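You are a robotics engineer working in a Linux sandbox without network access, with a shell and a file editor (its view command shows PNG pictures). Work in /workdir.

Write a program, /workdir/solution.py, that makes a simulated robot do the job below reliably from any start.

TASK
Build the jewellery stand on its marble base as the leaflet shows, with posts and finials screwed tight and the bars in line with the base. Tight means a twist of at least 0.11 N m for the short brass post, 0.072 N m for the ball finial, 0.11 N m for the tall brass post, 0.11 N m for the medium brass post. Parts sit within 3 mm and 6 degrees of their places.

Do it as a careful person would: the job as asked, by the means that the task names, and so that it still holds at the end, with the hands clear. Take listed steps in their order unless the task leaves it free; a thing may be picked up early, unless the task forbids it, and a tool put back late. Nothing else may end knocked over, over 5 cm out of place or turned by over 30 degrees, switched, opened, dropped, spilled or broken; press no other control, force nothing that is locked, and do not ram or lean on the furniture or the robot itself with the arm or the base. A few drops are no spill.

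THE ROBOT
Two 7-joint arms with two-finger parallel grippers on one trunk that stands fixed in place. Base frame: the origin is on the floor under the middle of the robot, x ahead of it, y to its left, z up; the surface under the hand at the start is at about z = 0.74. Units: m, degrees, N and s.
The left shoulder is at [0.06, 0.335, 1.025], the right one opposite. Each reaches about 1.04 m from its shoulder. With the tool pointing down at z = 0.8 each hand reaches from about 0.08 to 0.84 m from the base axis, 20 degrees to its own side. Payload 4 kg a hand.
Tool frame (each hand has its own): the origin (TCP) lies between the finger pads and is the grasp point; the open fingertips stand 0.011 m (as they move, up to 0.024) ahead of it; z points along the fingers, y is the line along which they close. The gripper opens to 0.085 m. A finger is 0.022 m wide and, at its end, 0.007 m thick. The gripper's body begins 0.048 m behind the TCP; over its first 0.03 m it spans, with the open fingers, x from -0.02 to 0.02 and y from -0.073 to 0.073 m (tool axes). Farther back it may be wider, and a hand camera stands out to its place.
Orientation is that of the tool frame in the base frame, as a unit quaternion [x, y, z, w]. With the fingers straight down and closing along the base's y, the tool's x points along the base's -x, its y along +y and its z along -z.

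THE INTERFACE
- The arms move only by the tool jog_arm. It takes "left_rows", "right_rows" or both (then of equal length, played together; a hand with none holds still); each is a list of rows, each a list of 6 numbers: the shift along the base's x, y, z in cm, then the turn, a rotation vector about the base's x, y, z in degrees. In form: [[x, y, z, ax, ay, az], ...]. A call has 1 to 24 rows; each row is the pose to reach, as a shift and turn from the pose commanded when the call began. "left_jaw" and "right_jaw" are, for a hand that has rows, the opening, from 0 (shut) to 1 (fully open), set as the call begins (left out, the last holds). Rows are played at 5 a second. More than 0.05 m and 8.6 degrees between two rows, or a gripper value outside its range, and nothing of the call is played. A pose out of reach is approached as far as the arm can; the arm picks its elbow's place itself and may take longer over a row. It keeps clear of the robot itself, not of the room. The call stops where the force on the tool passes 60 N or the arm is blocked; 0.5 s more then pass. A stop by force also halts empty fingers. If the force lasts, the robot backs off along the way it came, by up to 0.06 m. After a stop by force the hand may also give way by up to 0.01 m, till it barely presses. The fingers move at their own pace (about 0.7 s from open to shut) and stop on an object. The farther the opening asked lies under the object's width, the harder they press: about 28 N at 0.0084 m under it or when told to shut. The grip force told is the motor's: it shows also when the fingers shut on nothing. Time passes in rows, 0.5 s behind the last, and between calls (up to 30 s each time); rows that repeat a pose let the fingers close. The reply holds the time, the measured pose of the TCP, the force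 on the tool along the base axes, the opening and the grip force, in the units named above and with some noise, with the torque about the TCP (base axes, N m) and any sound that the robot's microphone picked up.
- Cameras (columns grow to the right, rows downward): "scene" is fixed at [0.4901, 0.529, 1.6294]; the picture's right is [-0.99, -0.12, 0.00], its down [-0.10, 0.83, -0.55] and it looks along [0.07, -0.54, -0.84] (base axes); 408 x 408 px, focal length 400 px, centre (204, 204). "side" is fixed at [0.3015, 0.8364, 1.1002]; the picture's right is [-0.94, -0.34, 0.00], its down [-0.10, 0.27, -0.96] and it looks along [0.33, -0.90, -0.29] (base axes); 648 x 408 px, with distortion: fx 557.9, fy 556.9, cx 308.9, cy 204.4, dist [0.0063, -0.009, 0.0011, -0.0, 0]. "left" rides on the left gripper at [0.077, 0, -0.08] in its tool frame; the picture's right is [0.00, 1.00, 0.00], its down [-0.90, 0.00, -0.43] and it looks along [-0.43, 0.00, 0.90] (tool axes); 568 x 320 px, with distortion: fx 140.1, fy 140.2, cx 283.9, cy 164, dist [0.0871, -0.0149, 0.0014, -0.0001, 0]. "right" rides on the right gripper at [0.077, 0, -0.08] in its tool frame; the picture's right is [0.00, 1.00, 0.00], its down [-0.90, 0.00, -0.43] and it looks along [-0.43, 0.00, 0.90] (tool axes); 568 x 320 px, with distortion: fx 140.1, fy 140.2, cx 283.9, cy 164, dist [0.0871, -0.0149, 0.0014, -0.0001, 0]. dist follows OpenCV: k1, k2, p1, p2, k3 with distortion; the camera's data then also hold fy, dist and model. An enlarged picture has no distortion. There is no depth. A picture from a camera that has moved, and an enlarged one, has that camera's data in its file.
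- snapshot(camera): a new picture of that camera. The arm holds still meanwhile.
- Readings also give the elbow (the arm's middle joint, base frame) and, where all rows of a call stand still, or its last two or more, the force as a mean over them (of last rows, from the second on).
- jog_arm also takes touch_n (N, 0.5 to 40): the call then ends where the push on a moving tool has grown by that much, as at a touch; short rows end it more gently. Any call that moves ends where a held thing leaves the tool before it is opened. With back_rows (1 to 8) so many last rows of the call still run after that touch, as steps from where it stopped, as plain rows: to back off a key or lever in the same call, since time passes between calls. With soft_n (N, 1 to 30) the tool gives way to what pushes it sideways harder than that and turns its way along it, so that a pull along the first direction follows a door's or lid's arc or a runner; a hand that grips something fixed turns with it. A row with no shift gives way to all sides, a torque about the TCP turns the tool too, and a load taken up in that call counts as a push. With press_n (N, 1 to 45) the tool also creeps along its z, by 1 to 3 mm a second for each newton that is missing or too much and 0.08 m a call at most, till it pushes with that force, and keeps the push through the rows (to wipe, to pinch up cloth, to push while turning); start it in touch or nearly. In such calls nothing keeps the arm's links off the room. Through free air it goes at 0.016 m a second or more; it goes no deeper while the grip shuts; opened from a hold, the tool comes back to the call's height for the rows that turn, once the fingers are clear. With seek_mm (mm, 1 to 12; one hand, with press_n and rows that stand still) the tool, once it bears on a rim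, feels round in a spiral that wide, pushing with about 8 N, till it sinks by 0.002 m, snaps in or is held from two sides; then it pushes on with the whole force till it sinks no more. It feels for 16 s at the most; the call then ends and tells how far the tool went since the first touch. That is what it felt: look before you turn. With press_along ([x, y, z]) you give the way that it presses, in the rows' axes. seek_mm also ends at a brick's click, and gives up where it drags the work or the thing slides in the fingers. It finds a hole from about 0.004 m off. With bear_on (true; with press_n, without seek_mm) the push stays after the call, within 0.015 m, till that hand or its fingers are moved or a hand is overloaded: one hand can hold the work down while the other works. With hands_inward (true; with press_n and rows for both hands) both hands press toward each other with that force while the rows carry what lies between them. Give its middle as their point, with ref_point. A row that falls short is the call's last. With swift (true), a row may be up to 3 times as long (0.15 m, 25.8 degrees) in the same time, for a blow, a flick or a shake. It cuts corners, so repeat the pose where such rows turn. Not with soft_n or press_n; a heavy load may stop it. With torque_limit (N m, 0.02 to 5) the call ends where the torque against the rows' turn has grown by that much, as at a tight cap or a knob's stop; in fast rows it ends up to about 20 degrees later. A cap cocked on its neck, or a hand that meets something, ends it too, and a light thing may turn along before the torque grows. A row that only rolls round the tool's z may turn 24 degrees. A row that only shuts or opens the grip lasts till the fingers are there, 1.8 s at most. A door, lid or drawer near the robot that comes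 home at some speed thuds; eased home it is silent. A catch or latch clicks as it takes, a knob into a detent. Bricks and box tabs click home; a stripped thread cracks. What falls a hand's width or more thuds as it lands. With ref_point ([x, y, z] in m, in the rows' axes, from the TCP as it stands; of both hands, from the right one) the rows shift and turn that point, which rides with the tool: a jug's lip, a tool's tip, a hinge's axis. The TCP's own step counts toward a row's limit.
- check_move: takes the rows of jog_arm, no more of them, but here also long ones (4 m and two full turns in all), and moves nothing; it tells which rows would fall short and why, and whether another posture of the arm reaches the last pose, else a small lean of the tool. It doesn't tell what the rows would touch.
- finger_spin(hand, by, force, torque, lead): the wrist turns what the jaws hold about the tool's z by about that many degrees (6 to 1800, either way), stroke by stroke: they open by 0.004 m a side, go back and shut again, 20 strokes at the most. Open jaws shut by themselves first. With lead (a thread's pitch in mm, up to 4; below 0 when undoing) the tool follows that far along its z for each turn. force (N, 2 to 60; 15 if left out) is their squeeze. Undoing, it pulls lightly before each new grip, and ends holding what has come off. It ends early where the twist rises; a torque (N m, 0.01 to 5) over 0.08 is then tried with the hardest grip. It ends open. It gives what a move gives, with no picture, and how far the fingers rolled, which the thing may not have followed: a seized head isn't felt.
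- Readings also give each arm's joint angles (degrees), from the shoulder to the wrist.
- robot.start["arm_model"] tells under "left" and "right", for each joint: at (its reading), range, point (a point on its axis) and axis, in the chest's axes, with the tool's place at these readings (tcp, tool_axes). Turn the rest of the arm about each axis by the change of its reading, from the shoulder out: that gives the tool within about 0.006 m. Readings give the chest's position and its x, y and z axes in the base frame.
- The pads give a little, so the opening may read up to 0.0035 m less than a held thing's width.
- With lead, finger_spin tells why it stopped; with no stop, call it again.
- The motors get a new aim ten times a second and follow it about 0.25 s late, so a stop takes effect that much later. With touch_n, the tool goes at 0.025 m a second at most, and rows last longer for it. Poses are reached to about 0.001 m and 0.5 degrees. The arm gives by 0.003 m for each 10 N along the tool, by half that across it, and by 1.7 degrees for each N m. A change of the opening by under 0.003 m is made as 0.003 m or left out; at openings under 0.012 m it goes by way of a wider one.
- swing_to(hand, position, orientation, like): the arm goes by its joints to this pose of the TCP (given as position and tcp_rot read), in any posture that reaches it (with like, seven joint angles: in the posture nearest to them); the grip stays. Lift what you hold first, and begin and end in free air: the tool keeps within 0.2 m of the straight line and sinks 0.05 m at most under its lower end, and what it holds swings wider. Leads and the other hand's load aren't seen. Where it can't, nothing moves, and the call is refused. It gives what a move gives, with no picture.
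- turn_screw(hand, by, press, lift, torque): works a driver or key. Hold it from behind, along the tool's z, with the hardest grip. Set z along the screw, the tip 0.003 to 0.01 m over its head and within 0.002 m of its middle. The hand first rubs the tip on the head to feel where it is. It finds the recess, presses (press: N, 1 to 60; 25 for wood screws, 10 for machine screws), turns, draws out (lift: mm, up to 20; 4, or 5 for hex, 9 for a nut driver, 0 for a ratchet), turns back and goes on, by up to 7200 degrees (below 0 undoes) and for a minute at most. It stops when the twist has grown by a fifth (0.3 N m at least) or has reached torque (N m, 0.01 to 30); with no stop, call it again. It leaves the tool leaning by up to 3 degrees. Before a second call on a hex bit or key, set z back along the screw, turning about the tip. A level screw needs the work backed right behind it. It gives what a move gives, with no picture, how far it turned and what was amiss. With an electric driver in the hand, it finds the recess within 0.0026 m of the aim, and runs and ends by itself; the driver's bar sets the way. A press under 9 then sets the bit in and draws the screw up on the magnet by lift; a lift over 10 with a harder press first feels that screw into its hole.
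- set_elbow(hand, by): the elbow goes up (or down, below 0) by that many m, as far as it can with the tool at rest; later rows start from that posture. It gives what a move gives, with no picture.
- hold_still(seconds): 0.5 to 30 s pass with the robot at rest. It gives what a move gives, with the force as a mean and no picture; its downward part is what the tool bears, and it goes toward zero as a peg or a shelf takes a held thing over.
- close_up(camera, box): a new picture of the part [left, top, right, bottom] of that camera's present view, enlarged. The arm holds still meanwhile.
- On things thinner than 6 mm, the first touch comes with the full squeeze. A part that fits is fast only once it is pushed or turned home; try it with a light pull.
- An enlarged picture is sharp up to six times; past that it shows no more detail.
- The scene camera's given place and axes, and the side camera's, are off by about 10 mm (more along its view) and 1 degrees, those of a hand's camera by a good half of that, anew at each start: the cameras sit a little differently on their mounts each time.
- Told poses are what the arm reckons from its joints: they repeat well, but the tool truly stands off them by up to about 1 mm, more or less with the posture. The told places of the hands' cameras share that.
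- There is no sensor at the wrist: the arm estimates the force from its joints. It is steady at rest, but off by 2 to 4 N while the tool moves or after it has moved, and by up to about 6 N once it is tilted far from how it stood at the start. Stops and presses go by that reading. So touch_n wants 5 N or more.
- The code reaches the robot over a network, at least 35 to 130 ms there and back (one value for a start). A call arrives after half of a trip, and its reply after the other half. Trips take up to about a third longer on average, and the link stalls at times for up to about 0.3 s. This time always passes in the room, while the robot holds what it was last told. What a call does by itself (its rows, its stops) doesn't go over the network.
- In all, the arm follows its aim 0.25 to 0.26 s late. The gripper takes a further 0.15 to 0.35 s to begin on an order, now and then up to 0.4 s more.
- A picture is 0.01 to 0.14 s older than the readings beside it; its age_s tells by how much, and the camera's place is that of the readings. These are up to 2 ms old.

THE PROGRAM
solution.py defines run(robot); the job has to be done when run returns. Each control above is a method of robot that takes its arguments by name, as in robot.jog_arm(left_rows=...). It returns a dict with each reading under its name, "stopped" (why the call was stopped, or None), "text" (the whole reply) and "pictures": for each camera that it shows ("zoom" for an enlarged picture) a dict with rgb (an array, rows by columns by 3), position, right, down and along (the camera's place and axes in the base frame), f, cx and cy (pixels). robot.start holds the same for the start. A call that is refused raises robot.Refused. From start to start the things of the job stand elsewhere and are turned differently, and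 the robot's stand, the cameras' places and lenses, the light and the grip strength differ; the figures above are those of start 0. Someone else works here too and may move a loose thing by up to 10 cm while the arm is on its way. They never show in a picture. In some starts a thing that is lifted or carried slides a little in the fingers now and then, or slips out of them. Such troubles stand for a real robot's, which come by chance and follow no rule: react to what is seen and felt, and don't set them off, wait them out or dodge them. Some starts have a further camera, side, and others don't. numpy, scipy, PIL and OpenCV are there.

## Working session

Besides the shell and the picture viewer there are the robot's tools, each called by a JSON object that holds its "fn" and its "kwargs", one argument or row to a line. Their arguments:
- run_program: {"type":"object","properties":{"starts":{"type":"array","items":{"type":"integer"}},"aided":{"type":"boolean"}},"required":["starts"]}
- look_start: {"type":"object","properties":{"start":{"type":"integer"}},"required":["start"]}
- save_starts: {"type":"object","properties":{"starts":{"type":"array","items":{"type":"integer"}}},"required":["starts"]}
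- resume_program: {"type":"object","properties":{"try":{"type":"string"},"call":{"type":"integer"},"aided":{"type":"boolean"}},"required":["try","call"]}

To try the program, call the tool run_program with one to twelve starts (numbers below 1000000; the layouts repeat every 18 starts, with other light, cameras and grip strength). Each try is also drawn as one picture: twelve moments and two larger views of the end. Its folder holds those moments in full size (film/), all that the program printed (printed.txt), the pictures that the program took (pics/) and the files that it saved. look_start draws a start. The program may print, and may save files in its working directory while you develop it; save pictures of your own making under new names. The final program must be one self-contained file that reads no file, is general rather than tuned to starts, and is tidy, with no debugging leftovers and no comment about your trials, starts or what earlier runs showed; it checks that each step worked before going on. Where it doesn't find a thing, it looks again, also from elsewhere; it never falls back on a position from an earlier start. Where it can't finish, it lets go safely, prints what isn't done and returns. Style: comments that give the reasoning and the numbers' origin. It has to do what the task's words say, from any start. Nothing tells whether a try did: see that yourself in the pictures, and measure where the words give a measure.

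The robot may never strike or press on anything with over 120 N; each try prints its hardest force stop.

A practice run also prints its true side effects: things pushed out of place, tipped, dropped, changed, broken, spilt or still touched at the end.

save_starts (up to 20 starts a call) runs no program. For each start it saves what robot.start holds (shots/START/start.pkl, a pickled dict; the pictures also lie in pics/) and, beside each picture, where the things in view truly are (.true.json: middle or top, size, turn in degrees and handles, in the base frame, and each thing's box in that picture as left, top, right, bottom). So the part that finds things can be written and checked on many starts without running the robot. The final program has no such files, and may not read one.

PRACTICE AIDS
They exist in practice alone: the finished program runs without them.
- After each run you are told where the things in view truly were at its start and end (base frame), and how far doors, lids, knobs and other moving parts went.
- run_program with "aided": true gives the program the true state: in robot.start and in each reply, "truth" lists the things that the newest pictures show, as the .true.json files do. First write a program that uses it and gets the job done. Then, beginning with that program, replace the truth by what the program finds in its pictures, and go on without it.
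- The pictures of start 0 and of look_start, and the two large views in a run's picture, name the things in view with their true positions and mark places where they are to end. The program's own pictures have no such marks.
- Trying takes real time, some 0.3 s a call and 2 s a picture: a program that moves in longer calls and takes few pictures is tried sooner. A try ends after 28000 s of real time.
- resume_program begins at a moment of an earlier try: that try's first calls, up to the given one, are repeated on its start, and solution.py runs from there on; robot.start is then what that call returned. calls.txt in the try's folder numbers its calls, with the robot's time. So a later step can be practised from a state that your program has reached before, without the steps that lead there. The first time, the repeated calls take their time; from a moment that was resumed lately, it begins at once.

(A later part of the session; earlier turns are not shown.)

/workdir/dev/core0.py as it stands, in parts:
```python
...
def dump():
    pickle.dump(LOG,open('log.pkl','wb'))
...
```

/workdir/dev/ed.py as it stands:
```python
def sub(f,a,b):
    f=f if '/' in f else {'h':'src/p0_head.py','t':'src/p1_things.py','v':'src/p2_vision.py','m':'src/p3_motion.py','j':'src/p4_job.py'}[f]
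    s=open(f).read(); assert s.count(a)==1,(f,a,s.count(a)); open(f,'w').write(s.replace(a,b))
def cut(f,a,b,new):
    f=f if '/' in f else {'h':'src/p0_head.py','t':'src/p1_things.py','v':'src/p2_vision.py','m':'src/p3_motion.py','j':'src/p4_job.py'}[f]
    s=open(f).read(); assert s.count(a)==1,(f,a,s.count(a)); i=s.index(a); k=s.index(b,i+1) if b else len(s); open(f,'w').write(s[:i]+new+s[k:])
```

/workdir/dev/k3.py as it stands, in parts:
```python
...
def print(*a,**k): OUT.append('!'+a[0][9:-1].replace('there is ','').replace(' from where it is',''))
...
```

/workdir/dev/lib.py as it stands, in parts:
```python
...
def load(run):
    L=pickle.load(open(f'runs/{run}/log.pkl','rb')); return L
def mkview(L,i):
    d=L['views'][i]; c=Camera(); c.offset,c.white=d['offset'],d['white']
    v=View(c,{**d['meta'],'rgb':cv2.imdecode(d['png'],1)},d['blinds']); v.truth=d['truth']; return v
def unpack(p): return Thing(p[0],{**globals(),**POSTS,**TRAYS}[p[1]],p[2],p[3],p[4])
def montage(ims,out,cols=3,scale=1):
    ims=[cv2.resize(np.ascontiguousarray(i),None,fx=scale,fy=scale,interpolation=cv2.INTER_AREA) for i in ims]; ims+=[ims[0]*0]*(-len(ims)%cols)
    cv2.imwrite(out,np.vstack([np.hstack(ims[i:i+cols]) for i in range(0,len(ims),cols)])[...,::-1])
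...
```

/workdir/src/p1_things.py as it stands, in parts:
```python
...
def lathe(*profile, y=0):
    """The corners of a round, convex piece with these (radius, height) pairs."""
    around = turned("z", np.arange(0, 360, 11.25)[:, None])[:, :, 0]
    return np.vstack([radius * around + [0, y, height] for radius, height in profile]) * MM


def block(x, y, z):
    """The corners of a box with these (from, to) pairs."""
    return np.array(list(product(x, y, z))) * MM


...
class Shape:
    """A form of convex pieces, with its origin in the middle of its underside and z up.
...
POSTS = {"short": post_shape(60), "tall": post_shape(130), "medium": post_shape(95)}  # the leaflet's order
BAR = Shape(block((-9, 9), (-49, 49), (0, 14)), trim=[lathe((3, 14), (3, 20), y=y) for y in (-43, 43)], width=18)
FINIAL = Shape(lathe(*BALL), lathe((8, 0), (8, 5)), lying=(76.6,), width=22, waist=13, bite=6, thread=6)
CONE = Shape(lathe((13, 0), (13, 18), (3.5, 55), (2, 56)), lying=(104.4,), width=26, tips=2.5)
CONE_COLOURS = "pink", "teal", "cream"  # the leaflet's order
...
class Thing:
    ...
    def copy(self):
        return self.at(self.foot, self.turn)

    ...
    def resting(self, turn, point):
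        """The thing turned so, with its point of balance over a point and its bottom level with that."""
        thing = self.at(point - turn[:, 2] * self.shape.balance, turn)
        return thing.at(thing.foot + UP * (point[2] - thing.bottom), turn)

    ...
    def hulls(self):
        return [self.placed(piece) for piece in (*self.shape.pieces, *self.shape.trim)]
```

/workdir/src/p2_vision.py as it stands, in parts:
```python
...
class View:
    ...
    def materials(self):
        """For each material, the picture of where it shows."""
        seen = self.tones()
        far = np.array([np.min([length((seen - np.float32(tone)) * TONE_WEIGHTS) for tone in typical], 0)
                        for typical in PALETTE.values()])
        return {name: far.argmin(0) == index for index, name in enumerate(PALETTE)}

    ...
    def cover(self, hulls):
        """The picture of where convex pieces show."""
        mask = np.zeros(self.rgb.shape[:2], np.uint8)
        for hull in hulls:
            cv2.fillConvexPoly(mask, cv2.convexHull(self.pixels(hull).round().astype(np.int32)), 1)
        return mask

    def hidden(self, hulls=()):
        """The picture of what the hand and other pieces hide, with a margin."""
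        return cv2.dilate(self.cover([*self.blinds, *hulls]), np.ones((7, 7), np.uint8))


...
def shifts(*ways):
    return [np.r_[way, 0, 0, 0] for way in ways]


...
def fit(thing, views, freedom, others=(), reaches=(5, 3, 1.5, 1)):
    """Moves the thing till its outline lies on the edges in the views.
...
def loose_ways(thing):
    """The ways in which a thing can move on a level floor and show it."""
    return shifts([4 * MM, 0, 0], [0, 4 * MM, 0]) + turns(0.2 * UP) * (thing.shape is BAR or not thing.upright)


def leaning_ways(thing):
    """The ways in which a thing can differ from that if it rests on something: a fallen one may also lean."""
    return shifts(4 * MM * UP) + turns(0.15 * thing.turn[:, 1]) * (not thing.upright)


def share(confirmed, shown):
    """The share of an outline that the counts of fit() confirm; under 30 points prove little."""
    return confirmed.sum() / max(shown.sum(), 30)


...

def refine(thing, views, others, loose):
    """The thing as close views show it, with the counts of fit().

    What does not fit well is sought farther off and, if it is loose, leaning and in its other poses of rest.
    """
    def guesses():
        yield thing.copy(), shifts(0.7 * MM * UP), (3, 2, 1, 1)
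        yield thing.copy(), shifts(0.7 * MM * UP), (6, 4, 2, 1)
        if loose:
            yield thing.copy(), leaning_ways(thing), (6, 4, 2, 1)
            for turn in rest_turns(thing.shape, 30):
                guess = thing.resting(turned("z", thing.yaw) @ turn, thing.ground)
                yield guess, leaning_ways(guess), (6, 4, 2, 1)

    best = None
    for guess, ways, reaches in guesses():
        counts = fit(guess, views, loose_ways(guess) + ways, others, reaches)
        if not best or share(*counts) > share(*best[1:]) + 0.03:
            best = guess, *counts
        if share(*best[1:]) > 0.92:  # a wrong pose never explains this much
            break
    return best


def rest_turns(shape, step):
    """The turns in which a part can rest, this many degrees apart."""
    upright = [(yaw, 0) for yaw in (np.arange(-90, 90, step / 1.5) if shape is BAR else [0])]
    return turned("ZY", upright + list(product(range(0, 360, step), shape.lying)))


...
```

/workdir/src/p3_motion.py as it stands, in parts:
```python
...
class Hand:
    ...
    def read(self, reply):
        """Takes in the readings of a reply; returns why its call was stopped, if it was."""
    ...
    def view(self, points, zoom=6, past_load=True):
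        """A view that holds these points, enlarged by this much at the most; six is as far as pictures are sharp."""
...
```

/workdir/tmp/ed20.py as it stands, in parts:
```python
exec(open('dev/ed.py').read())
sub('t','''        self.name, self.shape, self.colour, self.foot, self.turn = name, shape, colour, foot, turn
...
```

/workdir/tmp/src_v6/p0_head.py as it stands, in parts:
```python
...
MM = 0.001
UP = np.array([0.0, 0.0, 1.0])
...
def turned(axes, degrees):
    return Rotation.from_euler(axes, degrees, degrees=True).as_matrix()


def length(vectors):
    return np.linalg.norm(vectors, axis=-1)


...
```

```bash
cd /workdir && cat dev/story.py; grep -nE "STEP|FETCHED|PRINT|SET DOWN|LYING|sound" runs/029_start104/log.txt | sed -n '20,75p' | cut -c1-200; for r in 027_start79 029_start103; do grep -B3 -E "finial slipped" runs/$r/log.txt | cut -c1-200; done
```

```text
import sys,re
for run in sys.argv[1:]:
    out=[]; cur=None
    for l in open(run+'/log.txt'):
        l=l[14:].strip()
        if l.startswith('STEP'): cur=None
        if l.startswith('DROP'):
            m=re.match(r'DROP (.*) from \[(.*)\]',l); p=[float(x) for x in m[2].split()]; cur=[f"{m[1]}@{p[2]:.2f}:"]; out.append(cur); cur.append(''); cur.pop()
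        elif cur is not None:
            if l.startswith('FETCHED'): m=re.search(r'tilt (\S+) > (\S+)',l); cur.append('F'+(f'({m[1]}>{m[2]})' if m[1]!=m[2] else ''))
            elif l.startswith('SET DOWN'): cur.append('up' if 'upright' in l else 'lay')
            elif l.startswith('INSERTED'): cur.append('IN' if 'True' in l else 'no')
            elif l.startswith('PRINT'):
                t=next((v for k,v in (('slipped','slip'),('fell short','SHORT'),('no hand','NOHAND'),('not where','WHERE'),('not meet','MEET'),('FAILED','FAILED'),('clear way','WAY'),('not sit','SIT'),('come to stand','LOOP'),('built','')) if k in l),l[6:50])
                if len(cur)>1 or t!='slip': cur.append(t)
            elif l.startswith('at ') and 'LYING' in l and '~' not in cur: cur.append('~')
    print(run[9:],' | '.join(' '.join(c[:14]) for c in out))
104:[ 430  641.3] STEP 11 the left finial, tight and with its bar in line
107:[ 441  656.8] FETCHED finial left tilt 0 > 0 shift 0 roll 0 bite 6.0 yaw 90 w 0.0211
137:[ 618  936.2] STEP 12 the right finial, tight and with its bar in line
140:[ 631  950.2] PRINT Trouble: the finial slipped out of the fingers.
144:[ 664 1001.6]   at finial LYING -54 pitch 57.2 z144 [0.73 0.76] [203 175] moved [-0.2  0.7 -3.5] 
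147:[ 677 1016.0] FETCHED finial left tilt 15 > -30 shift 0 roll 0 bite 6.0 yaw 90 w 0.0208
149:[ 684 1029.6] SET DOWN finial [0.413 0.117 0.748] lying
150:[ 690 1041.9]   at finial LYING -162 pitch -2.8 z149 [0.98 0.76] [181 180] moved [ 7.9 -0.4 -0.6] 
151:[ 696 1053.5]   at finial LYING -104 pitch 7.3 z151 [0.71 0.97] [219 177] moved [-0.1  1.8 -1.1] 
152:[ 702 1064.7]   at finial LYING -126 pitch -27.9 z153 [0.98 0.97] [192 186] moved [-0.3 -0.9  0.2] 
153:[ 708 1078.7]   at finial LYING -127 pitch -27.9 z155 [0.98 1.  ] [200 170] moved [ 0.8  0.4 -0.4] 
155:[ 714 1084.9] FETCHED finial left tilt 15 > -26 shift 0 roll 0 bite 6.0 yaw 233 w 0.0216
157:[ 715 1085.5] PRINT Trouble: the finial slipped out of the fingers.
161:[ 747 1135.5]   at finial LYING -108 pitch 20.1 z170 [0.93 0.95] [189 186] moved [ 0.4 -1.1 -1.2] 
162:[ 753 1148.8]   at finial LYING -108 pitch 20.1 z172 [0.95 0.93] [180 169] moved [ 0.7  0.6 -0.5] 
165:[ 759 1155.8] PRINT Trouble: the left hand fell short: out of reach.
169:[ 792 1211.1]   at finial LYING -109 pitch 18.7 z186 [0.94 0.95] [180 191] moved [ 0.6  0.  -1.6] 
170:[ 797 1217.1]   at finial LYING -109 pitch 18.7 z188 [0.95 0.96] [174 171] moved [ 0.3 -0.3 -0.4] 
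173:[ 806 1225.8] FETCHED finial left tilt 26 > -40 shift 0 roll 0 bite 5.2 yaw 251 w 0.0208
176:[ 811 1234.0] SET DOWN finial [0.413 0.09  0.74 ] upright
179:[ 821 1243.0] FETCHED finial left tilt 6 > 6 shift 0 roll 0 bite 6.0 yaw 270 w 0.0208
205:[ 940 1482.3] STEP 13 the middle finial, tight and with its bar in line
208:[ 952 1495.7] FETCHED finial left tilt 0 > 0 shift 0 roll 0 bite 6.0 yaw 225 w 0.0211
210:[ 953 1497.1] PRINT Trouble: the finial slipped out of the fingers.
214:[ 988 1545.2]   at finial LYING 96 pitch 18.1 z226 [1.   0.99] [210 174] moved [ 0.8  1.8 -1.7] 
215:[ 993 1552.9]   at finial LYING 96 pitch 18.1 z228 [0.99 0.96] [175 171] moved [-0.1  0.3 -0.5] 
217:[ 998 1558.0] FETCHED finial left tilt 26 > -40 shift 0 roll 0 bite 5.2 yaw 96 w 0.0211
219:[ 999 1559.3] PRINT Trouble: the finial slipped out of the fingers.
223:[1032 1607.7]   at finial LYING 99 pitch -11.8 z243 [0.91 0.97] [206 179] moved [ 0.8  1.9 -1. ] 
224:[1038 1618.0]   at finial LYING 99 pitch -11.8 z245 [1.   0.96] [197 178] moved [-0.  -0.1 -0.1] 
226:[1043 1622.8] FETCHED finial left tilt 0 > -26 shift 0 roll 0 bite 6.0 yaw 84 w 0.0211
228:[1047 1628.7] SET DOWN finial [0.413 0.117 0.748] lying
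229:[1053 1638.8]   at finial LYING 90 pitch 13.4 z248 [1. 1.] [206 169] moved [ 0.1 -1.  -0.6] 
231:[1058 1644.2] FETCHED finial right tilt -26 > 42 shift 0 roll 0 bite 5.2 yaw 271 w 0.0208
233:[1059 1647.7] PRINT Trouble: the finial slipped out of the fingers.
239:[1099 1708.6] FETCHED finial left tilt 0 > 0 shift 0 roll 0 bite 6.0 yaw 180 w 0.0211
258:[1195 1907.7] STEP 14 the pink cone
261:[1206 1925.3] FETCHED pink cone right tilt 12 > 12 shift 0 roll 0 bite 14.0 yaw 255 w 0.026
267:[1224 1943.3] STEP 15 the teal cone
270:[1237 1960.3] FETCHED teal cone right tilt 12 > 12 shift 0 roll 0 bite 14.0 yaw 255 w 0.026
276:[1257 1980.2] STEP 16 the cream cone
279:[1272 2006.4] FETCHED cream cone left tilt 30 > 30 shift 0 roll 0 bite 14.0 yaw 150 w 0.0256
285:[1291 2025.2] STEP 17 the pot
286:[1297 2037.2]   at pot LYING 156 pitch 27.6 z303 [0.28 0.26] [179 188] moved [-11.8   9.4  28.2] 
287:[1297 2037.2] PRINT Trouble: the pot is not where it was expected.
293:[1335 2091.3] FETCHED pot right tilt 0 > 0 shift 0 roll 0 bite 14.0 yaw 330 w 0.0475
299:[1358 2122.5] STEP 18 the lid
302:[1372 2141.7] FETCHED lid right tilt 0 > 0 shift 0 roll 0 bite 14.0 yaw 330 w 0.0139
321:[1436 2259.0] STEP 19 the last check of the right bar
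324:[1443 2267.9] STEP 20 the last check of the middle bar
327:[1449 2273.8] STEP 21 the last check of the left bar
330:[1456 2285.8] STEP 22 taking the hands away
331:[1457 2288.6] PRINT The stand is built.
[ 467  705.8]   at_load finial z113 [0.97] [108] moved [ 0.   0.3 -0.4] 
[ 468  706.9] FETCHED finial left tilt 0 > 0 shift 0 roll 0 bite 6.0 yaw 90 w 0.0212
[ 469  708.3]     stopped in row 3 (left hand): the held thing left the tool ([0.6132, 0.3417, 0.8988], [0.1, 1.1, 1.0])
[ 469  708.3] PRINT Trouble: the finial slipped out of the fingers.
[ 891 1537.8]   at finial z188 [0.99 0.99] [197 165] moved [ 0.6  0.4 -0.2] 
[ 895 1541.8]   at_load finial z189 [1.] [134] moved [-0.1  0.2 -0.6] 
[ 896 1543.4]     stopped in row 2 (left hand): the held thing left the tool ([0.6623, 0.2906, 0.8062], [2.5, -0.7, -2.5])
[ 896 1543.4] PRINT Trouble: the finial slipped out of the fingers.
--
[ 933 1595.9]   at_load finial z204 [0.99] [136] moved [ 0.1  0.2 -0.5] 
[ 934 1597.3] FETCHED finial left tilt 6 > 6 shift 0 roll 0 bite 6.0 yaw 150 w 0.0212
[ 938 1602.2]     heard: thud | stopped in row 1 (left hand): the held thing left the tool ([0.6122, -0.0099, 0.9673], [2.7, -1.3, -3.6])
[ 938 1602.2] PRINT Trouble: the finial slipped out of the fingers.
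```

```bash
cd /workdir && cat dev/slides.py; cat dev/calls.py; python dev/calls.py 029_start104 627-632 | cut -c1-260;  python dev/calls.py 029_start104 711-715| cut -c1-260; python dev/calls.py 029_start104 949-953| cut -c1-260; python dev/calls.py 029_start104 995-999| cut -c1-260; python dev/calls.py 029_start104 1055-1059| cut -c1-260
```

```text
# slides.py RUN... : load vs truth in the room (mm), at each call while held; and things that moved by themselves
import pickle,sys,numpy as np
from scipy.spatial.transform import Rotation as R
H={'collar':5,'bar':10,'finial':12,'short post':40.5,'medium post':58,'tall post':75.5,'cone':28,'pot':13,'lid':13}
for run in sys.argv[1:]:
    L=pickle.load(open(f'runs/{run}/log.pkl','rb')); print('==',run); cur=None; mz=[]
    for n,(name,k,r,loads) in enumerate(L['calls'],1):
        if 'left_position' not in r or not loads: continue
        for side,ld in zip(('left','right'),loads):
            if name=='jog_arm' and side+'_rows' in k and r[side+'_grip_width']<.023 and not ld and abs(k[side+'_rows'][-1][5])>60: mz.append(round(r[side+'_moment'][2],2))
        held=[(s,l) for s,l in zip(('left','right'),loads) if l]
        if not held:
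            cur=None; continue
        side,ld=held[0]; nm=ld[0]; A=R.from_quat(r[side+'_tcp_rot']).as_matrix(); P=np.array(r[side+'_position'])
        h=H.get(nm) or H[nm.split()[-1]]; mid=P+A@(ld[3]+ld[4][:,2]*h/1000)
        T=[t for t in r.get('truth') or [] if np.linalg.norm(t['centre']-mid)<.02 and (nm.split()[0] if 'post' in nm else nm.split()[-1]) in t['name'] and ('lid' in t['name'])==(nm=='lid')]
        if not T: continue
        d=(T[0]['centre']-mid)@A*1000
        tl=T[0]['tilt']-np.degrees(np.arccos(min(1,(A@ld[4])[2,2])))
        if cur is not None and (np.abs(d-cur[0]).max()>1.7 or abs(tl-cur[1])>2.5): print(f'  [{n}] {nm} {side} slid (tool axes) {(d-cur[0]).round(1)} now {d.round(1)} tilt {T[0]["tilt"]} z {P[2]:.3f} w {r[side+"_grip_width"]} stop {str(r["stopped"])[:30]}')
        cur=d,tl

import sys,pickle,numpy as np
from scipy.spatial.transform import Rotation
np.set_printoptions(precision=1,suppress=True,linewidth=200)
L=pickle.load(open(f'runs/{sys.argv[1]}/log.pkl','rb'))
for rng in sys.argv[2:]:
  a,b=map(int,rng.split('-')); side='left'
  for i in range(a,b+1):
    n,k,r=L['calls'][i-1][:3]
    side='left' if 'left_rows' in k or 'left' in (k.get('hand'),k.get('camera')) else 'right'
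    if side+'_position' not in r: print(i,n); continue
    rows=k.get(side+'_rows'); e=Rotation.from_matrix(Rotation.from_quat(r[side+'_tcp_rot']).as_matrix()@np.diag([-1,1,-1])).as_euler('ZYX',degrees=True)
    print(i,side[0],(len(rows),np.array(rows[-1])*[10,10,10,1,1,1]) if rows else n,{a.replace(side+'_',''):round(b,2) if isinstance(b,float) else b for a,b in k.items() if 'rows' not in a},'->',np.array(r[side+'_position'])*1000,e,'F',np.array(r[side+'_force']),'w',r[side+'_grip_width'],r[side+'_finger_force'],(r['stopped'] or '')[:24],'j7',r[side+'_joint angles'][6] if 'j' in sys.argv[0] else '')
627 l (1, array([  0.5,   0.3, -30.4,  -0. ,   0. ,  -0. ])) {'touch_n': 6} -> [600.5 226.4 780.2] [-105.     6.1    0. ] F [ 0.5 -1.2 -2.1] w 0.0329 0.0  j7 
628 l (1, array([-0.2,  0.2, -4. , -0. ,  0. , -0. ])) {} -> [599.8 227.  776. ] [-105.1    6.1    0. ] F [ 1.7 -1.3 -1. ] w 0.0329 0.1  j7 
629 l (1, array([0, 0, 0, 0, 0, 0])) {'jaw': 0.0} -> [599.8 226.9 776. ] [-105.1    6.1    0. ] F [ 1.7 -1.4 -0.8] w 0.0211 23.8  j7 
630 close_up
631 l (3, array([ 0. , -0. , 30.2, -0. ,  0. ,  0.1])) {} -> [600.1 227.  807.1] [-105.1    6.1    0. ] F [ 1.6  0.1 -0.6] w 0.0137 1.5  j7 
632 l (1, array([0, 0, 0, 0, 0, 0])) {'jaw': 0.28} -> [600.  227.1 806. ] [-105.1    6.1    0. ] F [1.6 0.  0.2] w 0.0236 0.1  j7 
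711 l (1, array([ 0.1, -0.2, -3.9,  0. ,  0. ,  0. ])) {} -> [417.9 125.8 768.6] [-126.7   15.     0.1] F [ 0.8 -0.6 -1.5] w 0.0316 0.1  j7 
712 l (1, array([0, 0, 0, 0, 0, 0])) {'jaw': 0.0} -> [417.8 125.8 768.7] [-126.7   15.     0.1] F [ 1.  -0.7 -1.4] w 0.0216 23.6  j7 
713 close_up
714 l (3, array([ 0.1, -0.2, 30. ,  0. ,  0. ,  0. ])) {} -> [418.1 125.5 799.3] [-126.6   14.9    0.1] F [ 2.7 -0.8 -1.3] w 0.0216 0.4  j7 
715 l (21, array([  -4.3,  -90.7,   -1.3,    7.2,   43.6, -120.5])) {} -> [418.5 124.6 798.9] [-128.2   14.4   -0. ] F [ 1.4 -0.5 -1.8] w 0.0 19.2 stopped in row 1 (left h j7 
949 l (1, array([ 0.3, -0.1, -3.9,  0. , -0. , -0. ])) {} -> [605.8 289.1 776.9] [-135.    -0.1   -0. ] F [ 1.6 -0.5 -0.6] w 0.0324 0.0  j7 
950 l (1, array([0, 0, 0, 0, 0, 0])) {'jaw': 0.0} -> [605.7 289.2 777. ] [-135.    -0.1   -0. ] F [ 1.6 -0.5 -0.3] w 0.0211 23.7  j7 
951 close_up
952 l (2, array([-0.2, -0.2, 29.7,  0. , -0.1, -0. ])) {} -> [605.8 288.7 806.4] [-135.    -0.1   -0. ] F [-0.3  0.3 -1.6] w 0.0211 23.6  j7 
953 l (5, array([  0.3,  -0. , 161.6,  -0. ,   0.1,   0. ])) {} -> [605.2 289.  920.6] [-135.    -0.1   -0. ] F [ 0.3  0.  -0.5] w 0.0 18.3 stopped in row 4 (left h j7 
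995 l (1, array([ 0.2, -0.1, -4.1,  0. , -0. ,  0.1])) {} -> [634.9 243.3 773.4] [96.1 26.1  0.2] F [ 3.   0.8 -0.3] w 0.0319 0.0  j7 
996 l (1, array([0, 0, 0, 0, 0, 0])) {'jaw': 0.0} -> [634.9 243.3 773.5] [96.1 26.1  0.2] F [ 3.   1.  -0.1] w 0.0211 23.4  j7 
997 close_up
998 l (3, array([ 0.1, -0.1, 30.2,  0.1, -0.1,  0. ])) {} -> [635.4 243.4 804.3] [96.  26.   0.1] F [ 1.5 -0.6 -2.3] w 0.0211 23.9  j7 
999 l (3, array([-115.2,    0.2,    0.3,   -0. ,    0. ,   -0.1])) {} -> [519.1 243.3 804.8] [95.9 26.1 -0.2] F [ 1.2  1.1 -0.7] w 0.0 19.1 stopped in row 3 (left h j7 
1055 r (1, array([-0.1,  0.1, -3.9,  0. ,  0. , -0. ])) {} -> [413.3 137.2 767.9] [-89.5 -26.1   0.1] F [-0.1  2.6  0.6] w 0.0319 0.1  j7 
1056 r (1, array([0, 0, 0, 0, 0, 0])) {'jaw': 0.0} -> [413.3 137.3 768.2] [-89.4 -26.1   0.1] F [-0.3  2.3  0.9] w 0.0208 23.8  j7 
1057 close_up
1058 r (3, array([-0.1,  0.2, 30.1,  0. ,  0.1, -0.1])) {} -> [412.6 138.  798.8] [-89.4 -26.1   0.1] F [ 0.2  1.2 -2.4] w 0.0208 24.0  j7 
1059 r (13, array([  5.6, -37. ,  -1.4,  65.8,  18. ,  26. ])) {} -> [418.7 100.9 797. ] [-60.1  41.5  -0. ] F [0.6 1.  1.8] w 0.0 18.6 stopped in row 13 (right j7 
```

```bash
cd /workdir && cat > tmp/s1.py <<'EOF'
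# slides by the change between the sighting at pick-up and before insertion; and low finger force while loaded
import pickle,glob,numpy as np
np.set_printoptions(precision=1,suppress=True,linewidth=200)
for run in sorted(glob.glob('runs/02[3-9]_*')):
    if run[5:8]=='028': continue
    try: L=pickle.load(open(run+'/log.pkl','rb'))
    except Exception: continue
    out=[]; prev=None; n=0
    for f in L['fits']:
        if f['who']!='look_at_load': continue
        mv=(f['after'][3]-f['before'][3])*1000; sh=f['r'][0][0]/max(f['r'][1][0],1)
        name,k,r,loads=L['calls'][f['n']-2]
        first='left_jaw' in k or 'right_jaw' in k
        if first: prev=mv; n+=1
        elif prev is not None and abs(mv[2]-prev[2])>1.5: out.append(f"{f['before'][0]} dz{mv[2]-prev[2]:.1f}({sh:.2f})")
    low=[]
    for i,(name,k,r,loads) in enumerate(L['calls'],1):
        if not loads or 'left_position' not in r: continue
        for side,ld in zip(('left','right'),loads):
            if ld and side+'_jaw' not in k and r[side+'_finger_force']<10: low.append(f"{i}:{ld[0]} F{r[side+'_finger_force']} w{r[side+'_grip_width']}")
    print(run[5:],n,out,low)
EOF
python tmp/s1.py | cut -c1-330
```

```text
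023_start20 19 [] []
023_start22 19 ['collar dz2.0(0.94)', 'bar dz-1.7(0.96)', 'finial dz1.5(0.63)', 'teal cone dz2.5(0.98)'] []
023_start31 17 ['bar dz-1.5(0.92)', 'bar dz-1.6(0.99)'] []
023_start36 17 ['pot dz-2.0(0.92)'] []
024_start57 18 ['bar dz-2.3(0.99)', 'finial dz4.6(0.62)'] []
024_start59 17 ['short post dz-3.7(0.99)'] []
024_start60 5 ['medium post dz-1.8(0.44)'] []
024_start61 18 [] []
024_start62 17 ['collar dz1.7(0.96)', 'lid dz-1.6(0.98)'] []
024_start63 17 ['short post dz-1.8(0.98)', 'bar dz-2.1(1.00)', 'bar dz-1.5(1.00)'] []
024_start64 17 [] []
024_start65 18 ['bar dz-2.6(1.00)', 'pink cone dz4.6(0.94)'] []
024_start66 13 ['medium post dz-2.4(1.00)', 'finial dz-1.5(0.63)'] []
024_start68 17 [] []
025_start1 22 ['pot dz-2.1(0.78)'] ['862:lid F0.2 w0.014']
025_start10 23 [] []
025_start11 26 ['medium post dz-3.4(0.89)', 'bar dz-3.0(0.97)'] []
025_start12 25 ['finial dz1.6(0.61)'] []
025_start15 55 ['medium post dz-2.3(0.85)', 'pot dz7.0(0.49)', 'lid dz-2.0(0.89)'] []
025_start16 21 ['pot dz3.9(0.50)'] []
025_start17 22 ['medium post dz-1.5(0.85)', 'pot dz-3.4(0.92)'] []
025_start2 23 [] ['604:bar F0.1 w0.0276', '606:bar F0.0 w0.0276', '607:bar F0.0 w0.0276', '608:bar F0.0 w0.0276', '610:bar F0.1 w0.0276', '611:bar F0.2 w0.0276', '612:bar F0.0 w0.0276', '613:bar F0.1 w0.0276', '614:bar F0.1 w0.0276', '639:bar F0.0 w0.0365', '641:bar F0.1 w0.0365', '643:bar F0.0 w0.0365', '644:bar F0.1 w0.0365', 
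025_start3 22 ['bar dz-2.9(0.95)', 'pot dz-1.6(0.92)'] []
025_start4 31 ['lid dz-3.8(1.00)', 'lid dz-3.1(0.98)'] ['1138:cream cone F0.0 w0.0585', '1139:cream cone F0.2 w0.0585', '1140:cream cone F0.0 w0.0585', '1142:cream cone F0.1 w0.0585', '1143:cream cone F0.0 w0.0585', '1144:cream cone F0.0 w0.0585', '1145:cream cone F0.0 w0.0585', '1147:cream cone F0.1 w0.0585', '1148:cream cone F
025_start6 22 [] []
025_start9 31 ['short post dz-1.6(0.99)', 'bar dz-1.7(0.94)', 'finial dz2.3(0.99)'] []
027_start73 17 ['lid dz-3.3(1.00)'] []
027_start74 19 [] []
027_start75 17 ['bar dz-2.6(0.96)', 'finial dz6.7(0.62)'] []
027_start76 17 [] []
027_start78 17 ['bar dz-1.9(1.00)', 'finial dz4.5(0.60)', 'lid dz-2.5(0.98)'] ['1099:cream cone F0.2 w0.0255']
027_start79 19 ['pot dz1.6(0.93)'] []
027_start82 17 ['finial dz4.6(0.71)'] []
027_start83 17 ['short post dz-1.8(0.99)'] ['1030:cream cone F5.9 w0.0256']
027_start84 21 ['bar dz-1.6(1.00)'] []
027_start87 17 ['medium post dz1.6(1.00)', 'bar dz-1.8(0.98)', 'finial dz3.0(0.63)', 'finial dz3.6(0.70)'] []
027_start88 17 [] []
027_start89 17 ['bar dz-2.1(0.96)', 'finial dz4.7(0.55)', 'pot dz-1.6(0.93)'] []
029_start103 16 [] []
029_start104 25 ['bar dz-2.4(0.92)', 'finial dz2.6(0.69)', 'finial dz2.7(0.54)', 'lid dz-6.5(1.00)', 'lid dz-6.2(1.00)', 'lid dz-4.4(1.00)', 'lid dz-2.4(0.68)'] ['631:finial F1.5 w0.0137', '714:finial F0.4 w0.0216']
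029_start90 17 ['bar dz-2.4(0.94)', 'lid dz-2.3(0.91)'] []
029_start91 17 ['finial dz2.6(0.59)', 'pot dz-2.1(0.90)', 'lid dz-3.3(0.96)'] []
029_start92 44 ['teal cone dz-4.5(1.00)'] []
029_start93 18 [] []
029_start94 18 ['bar dz-1.7(0.98)'] []
029_start95 17 ['cream cone dz-1.9(0.65)'] []
029_start96 19 ['short post dz-1.5(1.00)', 'pot dz-1.5(0.93)'] []
029_start97 19 ['finial dz5.9(0.60)', 'cream cone dz-2.6(0.62)'] []
029_start98 17 ['bar dz-1.8(1.00)', 'finial dz2.3(0.46)', 'cream cone dz-1.6(0.74)'] []
029_start99 17 ['finial dz2.2(0.66)', 'teal cone dz1.8(0.98)'] []
```

```bash
cd /workdir && cat dev/lib.py && cat > tmp/b3.py <<'EOF'
# extracts the close looks at loose bars
exec(open('dev/lib.py').read())
out=[]
for run in sorted(glob.glob('runs/02[5789]_*')):
    L=load(run[5:])
    for f in L['fits']:
        if f['who']=='look_at' and f['before'][0]=='bar' and f['loose']:
            V=[L['views'][i] for i in f['views']]
            T=[t for t in V[-1]['truth'] if 'bar' in t['name']]
            mid=unpack(f['before']).middle
            t=min(T,key=lambda t:length(t['centre']-mid)) if T else None
            out.append((run[5:],f,V,t))
pickle.dump(out,open('tmp/barlooks.pkl','wb')); print(len(out), sum(1 for o in out if o[3] and o[3]['tilt']>30))
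EOF
python tmp/b3.py; ls -la tmp/barlooks.pkl
```

```text
import sys,glob,pickle,time
for f in sorted(glob.glob('src/p*.py')): exec(compile(open(f).read(),f,'exec'))
np.set_printoptions(precision=3,suppress=True,linewidth=200)
def load(run):
    L=pickle.load(open(f'runs/{run}/log.pkl','rb')); return L
def mkview(L,i):
    d=L['views'][i]; c=Camera(); c.offset,c.white=d['offset'],d['white']
    v=View(c,{**d['meta'],'rgb':cv2.imdecode(d['png'],1)},d['blinds']); v.truth=d['truth']; return v
def unpack(p): return Thing(p[0],{**globals(),**POSTS,**TRAYS}[p[1]],p[2],p[3],p[4])
def montage(ims,out,cols=3,scale=1):
    ims=[cv2.resize(np.ascontiguousarray(i),None,fx=scale,fy=scale,interpolation=cv2.INTER_AREA) for i in ims]; ims+=[ims[0]*0]*(-len(ims)%cols)
    cv2.imwrite(out,np.vstack([np.hstack(ims[i:i+cols]) for i in range(0,len(ims),cols)])[...,::-1])
def draw(v,things,col=(255,0,0),im=None):
    im=v.rgb.copy() if im is None else im
    for t in things:
        p,_=outline(v,t,v.hidden())
        for x,y in v.pixels(p).round().astype(int): im[y,x]=col
    return im
class _R:
    Refused=KeyError
    start=pickle.load(open('shots/0/start.pkl','rb'))
def restore(S):
    job=Job(_R); job.calibrated=True
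    for t,(foot,turn) in zip((job.marble,*job.studs,*job.pegs,job.ring,*job.parts),S['things']): t.foot,t.turn=foot,turn
    job.fixtures=[unpack(p) for p in S['fixtures']]; job.mounted+=[job.parts[i] for i in S['mounted']]; job.finials[:]=[job.parts[i] for i in S['finials']]
    return job
251 68
-rw-r--r-- 1 agent agent 121319641 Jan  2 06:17 tmp/barlooks.pkl
```

```bash
cd /workdir && cat > tmp/b4.py <<'EOF'
exec(open('dev/lib.py').read())
D=pickle.load(open('tmp/barlooks.pkl','rb'))
def mk(d): return mkview({'views':{0:d}},0)
ims=[]; seen=set()
for i,(run,f,V,t) in enumerate(D):
    if t and t['tilt']>30 and (run,tuple(np.round(t['centre'],2))) not in seen and run[:3]=='028':
        seen.add((run,tuple(np.round(t['centre'],2)))); print(i,run,t['centre'],t['tilt'],t['yaw'],(f['r'][0]/f['r'][1]).round(2))
        ims+=[mk(d).rgb for d in V]
montage(ims[:24],'tmp/a.png',6,0.45)
EOF
python tmp/b4.py
```

```text
78 028_start1 [0.632, -0.26, 0.754] 90 100.0 [0.73 0.78]
90 028_start10 [0.811, 0.027, 0.749] 90 -84.0 [0.57 0.55]
102 028_start11 [0.66, -0.063, 0.763] 85 122.0 [0.49 0.3 ]
104 028_start11 [0.416, 0.031, 0.749] 90 125.0 [0.88 0.51]
112 028_start15 [0.736, 0.012, 0.749] 90 -96.0 [0.86 0.5 ]
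114 028_start15 [0.78, -0.021, 0.749] 90 -92.0 [0.1  0.13]
124 028_start16 [0.595, -0.165, 0.758] 95 -140.0 [0.93 0.92]
125 028_start16 [0.589, -0.117, 0.762] 84 -127.0 [0.8  0.01]
126 028_start16 [0.588, -0.11, 0.763] 84 -127.0 [0.91 0.29]
127 028_start16 [0.461, -0.078, 0.749] 90 -131.0 [0.86 0.5 ]
133 028_start16 [0.665, -0.233, 0.758] 84 -149.0 [0.46 0.55]
136 028_start16 [0.463, 0.038, 0.749] 90 -151.0 [0.96 0.51]
140 028_start17 [0.659, 0.054, 0.749] 90 -90.0 [0.88 0.82]
152 028_start2 [0.552, -0.145, 0.753] 46 -171.0 [0.65 0.56]
160 028_start3 [0.812, 0.056, 0.75] 149 -90.0 [0.5  0.89]
167 028_start3 [0.652, -0.227, 0.758] 95 -140.0 [0.5  0.31]
174 028_start4 [0.628, -0.093, 0.769] 90 100.0 [0.84 0.7 ]
182 028_start4 [0.654, -0.299, 0.755] 180 94.0 [1.   0.99]
200 028_start6 [0.42, -0.122, 0.749] 90 -71.0 [0.54 0.48]
201 028_start6 [0.416, -0.108, 0.749] 90 -71.0 [0.81 0.48]
```

View /workdir/tmp/a.png

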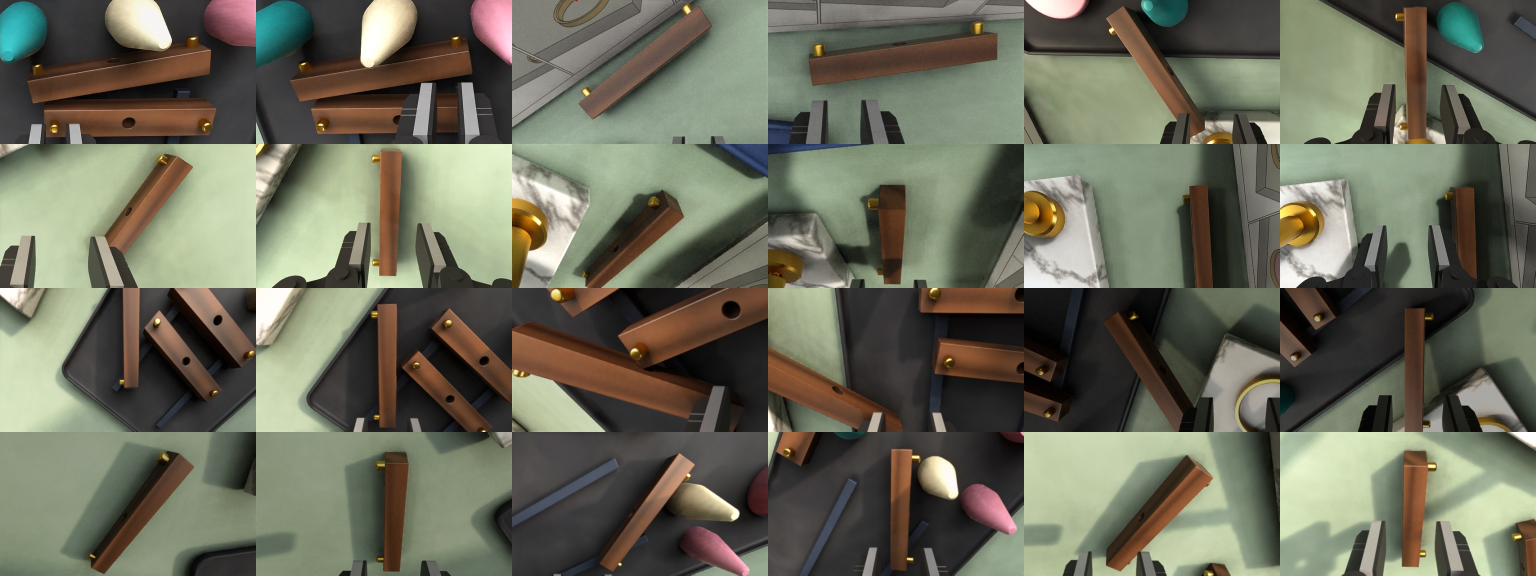

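```bash
cd /workdir && cat > tmp/ed21.py <<'EOF'
exec(open('dev/ed.py').read())
sub('t','''BAR = Shape(block((-9, 9), (-49, 49), (0, 14)), trim=[lathe((3, 14), (3, 20), y=y) for y in (-43, 43)], width=18)
''','''BAR = Shape(block((-9, 9), (-49, 49), (0, 14)), trim=[lathe((3, 14), (3, 20), y=y) for y in (-43, 43)],
            lying=(90, 165), width=18, balance=7)
''')
cut('v','def refine(','def rest_turns','''def knobs_shown(bar, views):
    """The share of brass where a bar's knobs are to be seen; they hide under a bar on its back."""
    covers = [view.cover(bar.hulls()[1:]) > view.hidden() for view in views]
    brass = np.concatenate([view.materials()["brass"][cover] for view, cover in zip(views, covers)])
    return max(brass.sum() / max(len(brass), 1), 0.2 * (bar.turn[2, 2] < -0.5))


def refine(thing, views, others, loose):
    """The thing as close views show it, with the counts of fit().

    What does not fit well is sought farther off and, if it is loose, leaning and in its other poses of rest.
    """
    def guesses():
        yield thing.copy(), shifts(0.7 * MM * UP), (3, 2, 1, 1)
        yield thing.copy(), shifts(0.7 * MM * UP), (6, 4, 2, 1)
        if loose:
            yield thing.copy(), leaning_ways(thing), (6, 4, 2, 1)
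            for turn in rest_turns(thing.shape, 30):
                guess = thing.resting(turned("z", thing.yaw) @ turn, thing.ground)
                yield guess, leaning_ways(guess), (6, 4, 2, 1)

    best = (-1,)
    for guess, ways, reaches in guesses():
        counts = fit(guess, views, loose_ways(guess) + ways, others, reaches)
        worth = share(*counts)
        if loose and thing.shape is BAR:  # its outline is much the same whichever face is up
            worth *= 0.5 + min(knobs_shown(guess, views), 0.5)
        if worth > best[0] + 0.03:
            best = worth, guess, *counts
        if best[0] > 0.92:  # a wrong pose never explains this much
            break
    return best[1:]


''')
EOF
python tmp/ed21.py; cat > tmp/b5.py <<'EOF'
exec(open('dev/lib.py').read())
D=pickle.load(open('tmp/barlooks.pkl','rb'))
def mk(d): return mkview({'views':{0:d}},0)
seen=set(); K=[]
for i,(run,f,V,t) in enumerate(D):
    if i%2!=int(sys.argv[1]): continue
    key=(run,tuple(np.round(t['centre'],3))) if t else i
    if t and t['tilt']>30 and key in seen: continue
    seen.add(key); views=[mk(d) for d in V]; t0=time.time()
    b,c,s=refine(unpack(f['before']),views,[unpack(o) for o in f['others']],True)
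    roll=np.degrees(np.arccos(b.turn[2,2].clip(-1,1))); k=knobs_shown(b,views); tt=t['tilt'] if t else 0
    if tt>3 or roll>3 or k<.55 or share(c,s)<.9:
        print(i,run,'true',tt,'roll',round(roll),'knobs',round(k,2),(c/s).round(2),'was',(f['r'][0]/f['r'][1]).round(2),'err',t and ((b.middle-t['centre'])*1000).round(1),round(time.time()-t0,1),flush=True)
    else: K.append(k)
print(len(K),np.percentile(K,[0,10,50,100]))
EOF
python tmp/b5.py 0 > tmp/o1 & python tmp/b5.py 1 > tmp/o2; wait; cat tmp/o1 tmp/o2 | sort -n
```

```text
5 025_start10 true 4 roll 0 knobs 0.4 [0.55 0.97] was [0.55 0.97] err [-1.4 -0.4  1.1] 9.2
7 025_start11 true 0 roll 0 knobs 0.62 [0.65 1.  ] was [0.65 1.  ] err [ 0.3  0.9 -0.5] 9.1
9 025_start12 true 0 roll 0 knobs 0.59 [0.59 1.  ] was [0.59 1.  ] err [ 0.5  0.9 -0.4] 9.0
13 025_start15 true 101 roll 95 knobs 0.2 [0.63 0.92] was [0.83 0.27] err [ 0.5  1.7 -3.6] 9.0
14 025_start15 true 90 roll 87 knobs 0.4 [0.94 0.84] was [0.46 0.78] err [-6.5 -0.7 -1. ] 9.2
15 025_start15 true 90 roll 90 knobs 0.58 [0.94 0.86] was [0.52 0.55] err [-0.6  0.2 -0.6] 8.9
19 025_start17 true 0 roll 0 knobs 0.62 [0.7  0.99] was [0.7  0.99] err [ 0.4 -0.8 -0.3] 9.4
20 025_start17 true 0 roll 0 knobs 0.66 [0.62 1.  ] was [0.62 1.  ] err [ 0.3 -1.1 -0.4] 9.8
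23 025_start3 true 0 roll 0 knobs 0.6 [0.73 1.  ] was [0.73 1.  ] err [ 0.4  0.5 -0.2] 9.2
25 025_start3 true 180 roll 178 knobs 0.2 [0.98 0.99] was [0.98 0.99] err [ 0.4  0.5 -0.5] 9.2
26 025_start4 true 7 roll 0 knobs 0.48 [0.46 0.88] was [0.46 0.88] err [ 0.1  0.9 -0.9] 9.0
28 025_start4 true 170 roll 167 knobs 0.2 [0.86 0.4 ] was [0.45 0.7 ] err [ 0.4 -0.2  3.3] 8.9
62 027_start84 true 0 roll 0 knobs 0.6 [0.63 1.  ] was [0.63 1.  ] err None 9.2
69 027_start88 true 0 roll 0 knobs 0.56 [0.65 0.98] was [0.65 0.98] err None 9.0
73 027_start89 true 0 roll 0 knobs 0.51 [0.87 0.99] was [0.87 0.99] err None 0.5
76 [0.553 0.593 0.665 0.806]
78 028_start1 true 90 roll 90 knobs 0.8 [0.97 0.97] was [0.73 0.78] err [-0.2 -0.1 -0.6] 3.3
79 028_start1 true 90 roll 90 knobs 0.75 [1.   0.97] was [0.53 0.73] err [-0.1 -0.2 -0.7] 3.4
80 [0.555 0.598 0.674 0.81 ]
81 028_start1 true 90 roll 90 knobs 0.79 [0.99 0.97] was [0.52 0.74] err [-0.9  0.4 -0.7] 3.3
84 028_start1 true 90 roll 90 knobs 0.77 [0.99 1.  ] was [0.85 0.78] err [-0.9  0.3 -0.6] 3.5
90 028_start10 true 90 roll 89 knobs 0.77 [0.96 0.76] was [0.57 0.55] err [ 0.9  0.3 -0.1] 8.9
91 028_start10 true 90 roll 84 knobs 0.62 [0.97 0.61] was [0.63 0.55] err [ 1.1  0.3 -0.2] 9.1
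97 028_start10 true 14 roll 116 knobs 0.47 [0.94 0.97] was [0.92 0.36] err [-2.5 -1.2 -3.8] 6.8
100 028_start11 true 0 roll 0 knobs 0.63 [0.65 1.  ] was [0.65 1.  ] err [ 0.5  0.8 -0.2] 9.1
102 028_start11 true 85 roll 81 knobs 0.54 [0.86 0.8 ] was [0.49 0.3 ] err [-0.1  1.  -0.9] 9.1
103 028_start11 true 85 roll 95 knobs 0.59 [0.54 0.93] was [0.73 0.33] err [-0.9  1.5 -0.1] 9.1
104 028_start11 true 90 roll 90 knobs 0.78 [1.   0.96] was [0.88 0.51] err [ 0.4  0.8 -0.7] 3.3
110 028_start12 true 7 roll 0 knobs 0.53 [0.49 0.93] was [0.49 0.93] err [-0.9  1.5 -0.1] 9.2
112 028_start15 true 90 roll 90 knobs 0.85 [1.   0.99] was [0.86 0.5 ] err [-0.5 -0.7 -0.9] 6.5
113 028_start15 true 90 roll 90 knobs 0.86 [0.95 0.96] was [0.68 0.5 ] err [-0.7  0.1 -1.7] 6.6
114 028_start15 true 90 roll 0 knobs 0.0 [0.1  0.13] was [0.1  0.13] err [-37.1  28.9  -4.4] 8.8
115 028_start15 true 90 roll 89 knobs 0.42 [0.84 0.81] was [0.77 0.66] err [-0.6 -0.7 -1. ] 9.1
124 028_start16 true 95 roll 95 knobs 0.73 [0.99 0.99] was [0.93 0.92] err [0.3 1.3 1. ] 5.7
125 028_start16 true 84 roll 171 knobs 0.2 [0.79 0.  ] was [0.8  0.01] err [  5.8 -48.4 -17.4] 8.9
126 028_start16 true 84 roll 76 knobs 0.66 [0.96 0.48] was [0.91 0.29] err [ 0.9 -0.3 -2.9] 9.0
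127 028_start16 true 90 roll 91 knobs 0.86 [0.99 0.99] was [0.86 0.5 ] err [-0.8 -0.4 -1.1] 6.3
133 028_start16 true 84 roll 86 knobs 0.38 [0.89 0.99] was [0.46 0.55] err [-0.4  0.8 -0.2] 9.2
134 028_start16 true 84 roll 86 knobs 0.43 [0.83 0.99] was [0.83 0.45] err [-0.5  0.9 -1. ] 9.0
135 028_start16 true 84 roll 86 knobs 0.54 [0.95 0.78] was [0.88 0.45] err [ 0.3  0.4 -1.4] 8.9
136 028_start16 true 90 roll 90 knobs 0.31 [1.   0.99] was [0.96 0.51] err [-0.   0.2 -1.3] 9.2
140 028_start17 true 90 roll 91 knobs 0.85 [0.99 0.92] was [0.88 0.82] err [-0.2  0.1 -1.6] 3.6
141 028_start17 true 90 roll 91 knobs 0.85 [0.94 0.98] was [0.82 0.87] err [-0.5 -0.1 -1.5] 3.4
148 028_start2 true 9 roll 166 knobs 0.2 [0.96 0.99] was [0.32 0.72] err [-0.1  0.  -8.4] 9.0
149 028_start2 true 9 roll 0 knobs 0.4 [0.33 0.77] was [0.33 0.77] err [-2.1 -1.6 -2.2] 8.9
152 028_start2 true 46 roll 48 knobs 0.8 [0.95 0.98] was [0.65 0.56] err [ 0.2  0.2 -0.4] 3.3
153 028_start2 true 46 roll 52 knobs 0.72 [0.96 0.97] was [0.88 0.48] err [ 0.5 -0.1 -0.6] 3.6
160 028_start3 true 149 roll 150 knobs 0.2 [0.81 0.99] was [0.5  0.89] err [ 0.6  1.  -1.4] 9.1
161 028_start3 true 149 roll 150 knobs 0.2 [0.82 1.  ] was [0.52 0.86] err [ 0.6  1.2 -1.9] 9.0
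167 028_start3 true 95 roll 88 knobs 0.72 [0.87 0.95] was [0.5  0.31] err [0.2 0.7 0.2] 9.2
168 028_start3 true 95 roll 94 knobs 0.62 [0.86 0.79] was [0.86 0.37] err [ 0.8  0.6 -0.6] 9.2
170 028_start3 true 95 roll 85 knobs 0.4 [0.91 0.91] was [0.93 0.36] err [ 0.3  0.1 -0.7] 9.3
174 028_start4 true 90 roll 90 knobs 0.37 [0.83 0.98] was [0.84 0.7 ] err [-0.6  0.4 -1.4] 9.2
175 028_start4 true 90 roll 90 knobs 0.44 [0.87 0.97] was [0.73 0.86] err [-0.7  0.2 -1.4] 9.1
182 028_start4 true 180 roll 179 knobs 0.2 [1.   0.99] was [1.   0.99] err [-0.6  0.2 -1.2] 9.2
184 028_start6 true 0 roll 0 knobs 0.82 [0.98 0.64] was [0.98 0.64] err [-0.2  0.8 -0.7] 9.3
188 028_start6 true 0 roll 0 knobs 0.74 [0.94 0.6 ] was [0.94 0.6 ] err [-0.3  0.6 -0.9] 9.1
192 028_start6 true 0 roll 0 knobs 0.79 [0.95 0.64] was [0.95 0.64] err [-0.1  0.3 -1. ] 9.1
195 028_start6 true 0 roll 0 knobs 0.81 [0.53 1.  ] was [0.53 1.  ] err [-0.   0.7 -0.7] 9.2
196 028_start6 true 0 roll 0 knobs 0.76 [0.68 1.  ] was [0.68 1.  ] err [-0.   0.6 -0.7] 9.0
200 028_start6 true 90 roll 92 knobs 0.72 [1. 1.] was [0.54 0.48] err [ 0.6  0.4 -1.1] 3.4
201 028_start6 true 90 roll 91 knobs 0.76 [1. 1.] was [0.81 0.48] err [ 0.3  0.7 -1.4] 3.3
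202 028_start6 true 90 roll 88 knobs 0.43 [1. 1.] was [0.78 0.49] err [ 0.2  0.6 -1.5] 3.3
203 028_start6 true 90 roll 90 knobs 0.44 [0.98 0.98] was [0.91 0.58] err [-0.2  0.5 -2. ] 3.3
206 028_start9 true 0 roll 0 knobs 0.79 [0.99 0.67] was [0.99 0.67] err [-0.1  0.2 -0.6] 9.0
208 028_start9 true 0 roll 0 knobs 0.78 [0.95 0.61] was [0.89 0.84] err [-0.6 -0.2 -0.9] 9.3
209 028_start9 true 0 roll 0 knobs 0.49 [0.88 0.91] was [0.89 0.92] err [-2.7 -1.3 -9.8] 9.1
213 028_start9 true 20 roll 0 knobs 0.5 [0.95 0.53] was [0.95 0.53] err [-0.6 -0.6 -1.2] 9.1
214 028_start9 true 0 roll 0 knobs 0.62 [0.73 0.89] was [0.73 0.89] err [-0.1 -0.6 -0.6] 9.1
222 029_start90 true 0 roll 0 knobs 0.61 [0.74 1.  ] was [0.74 1.  ] err None 9.5
231 029_start93 true 0 roll 0 knobs 0.52 [0.67 0.96] was [0.67 0.96] err None 9.2
```

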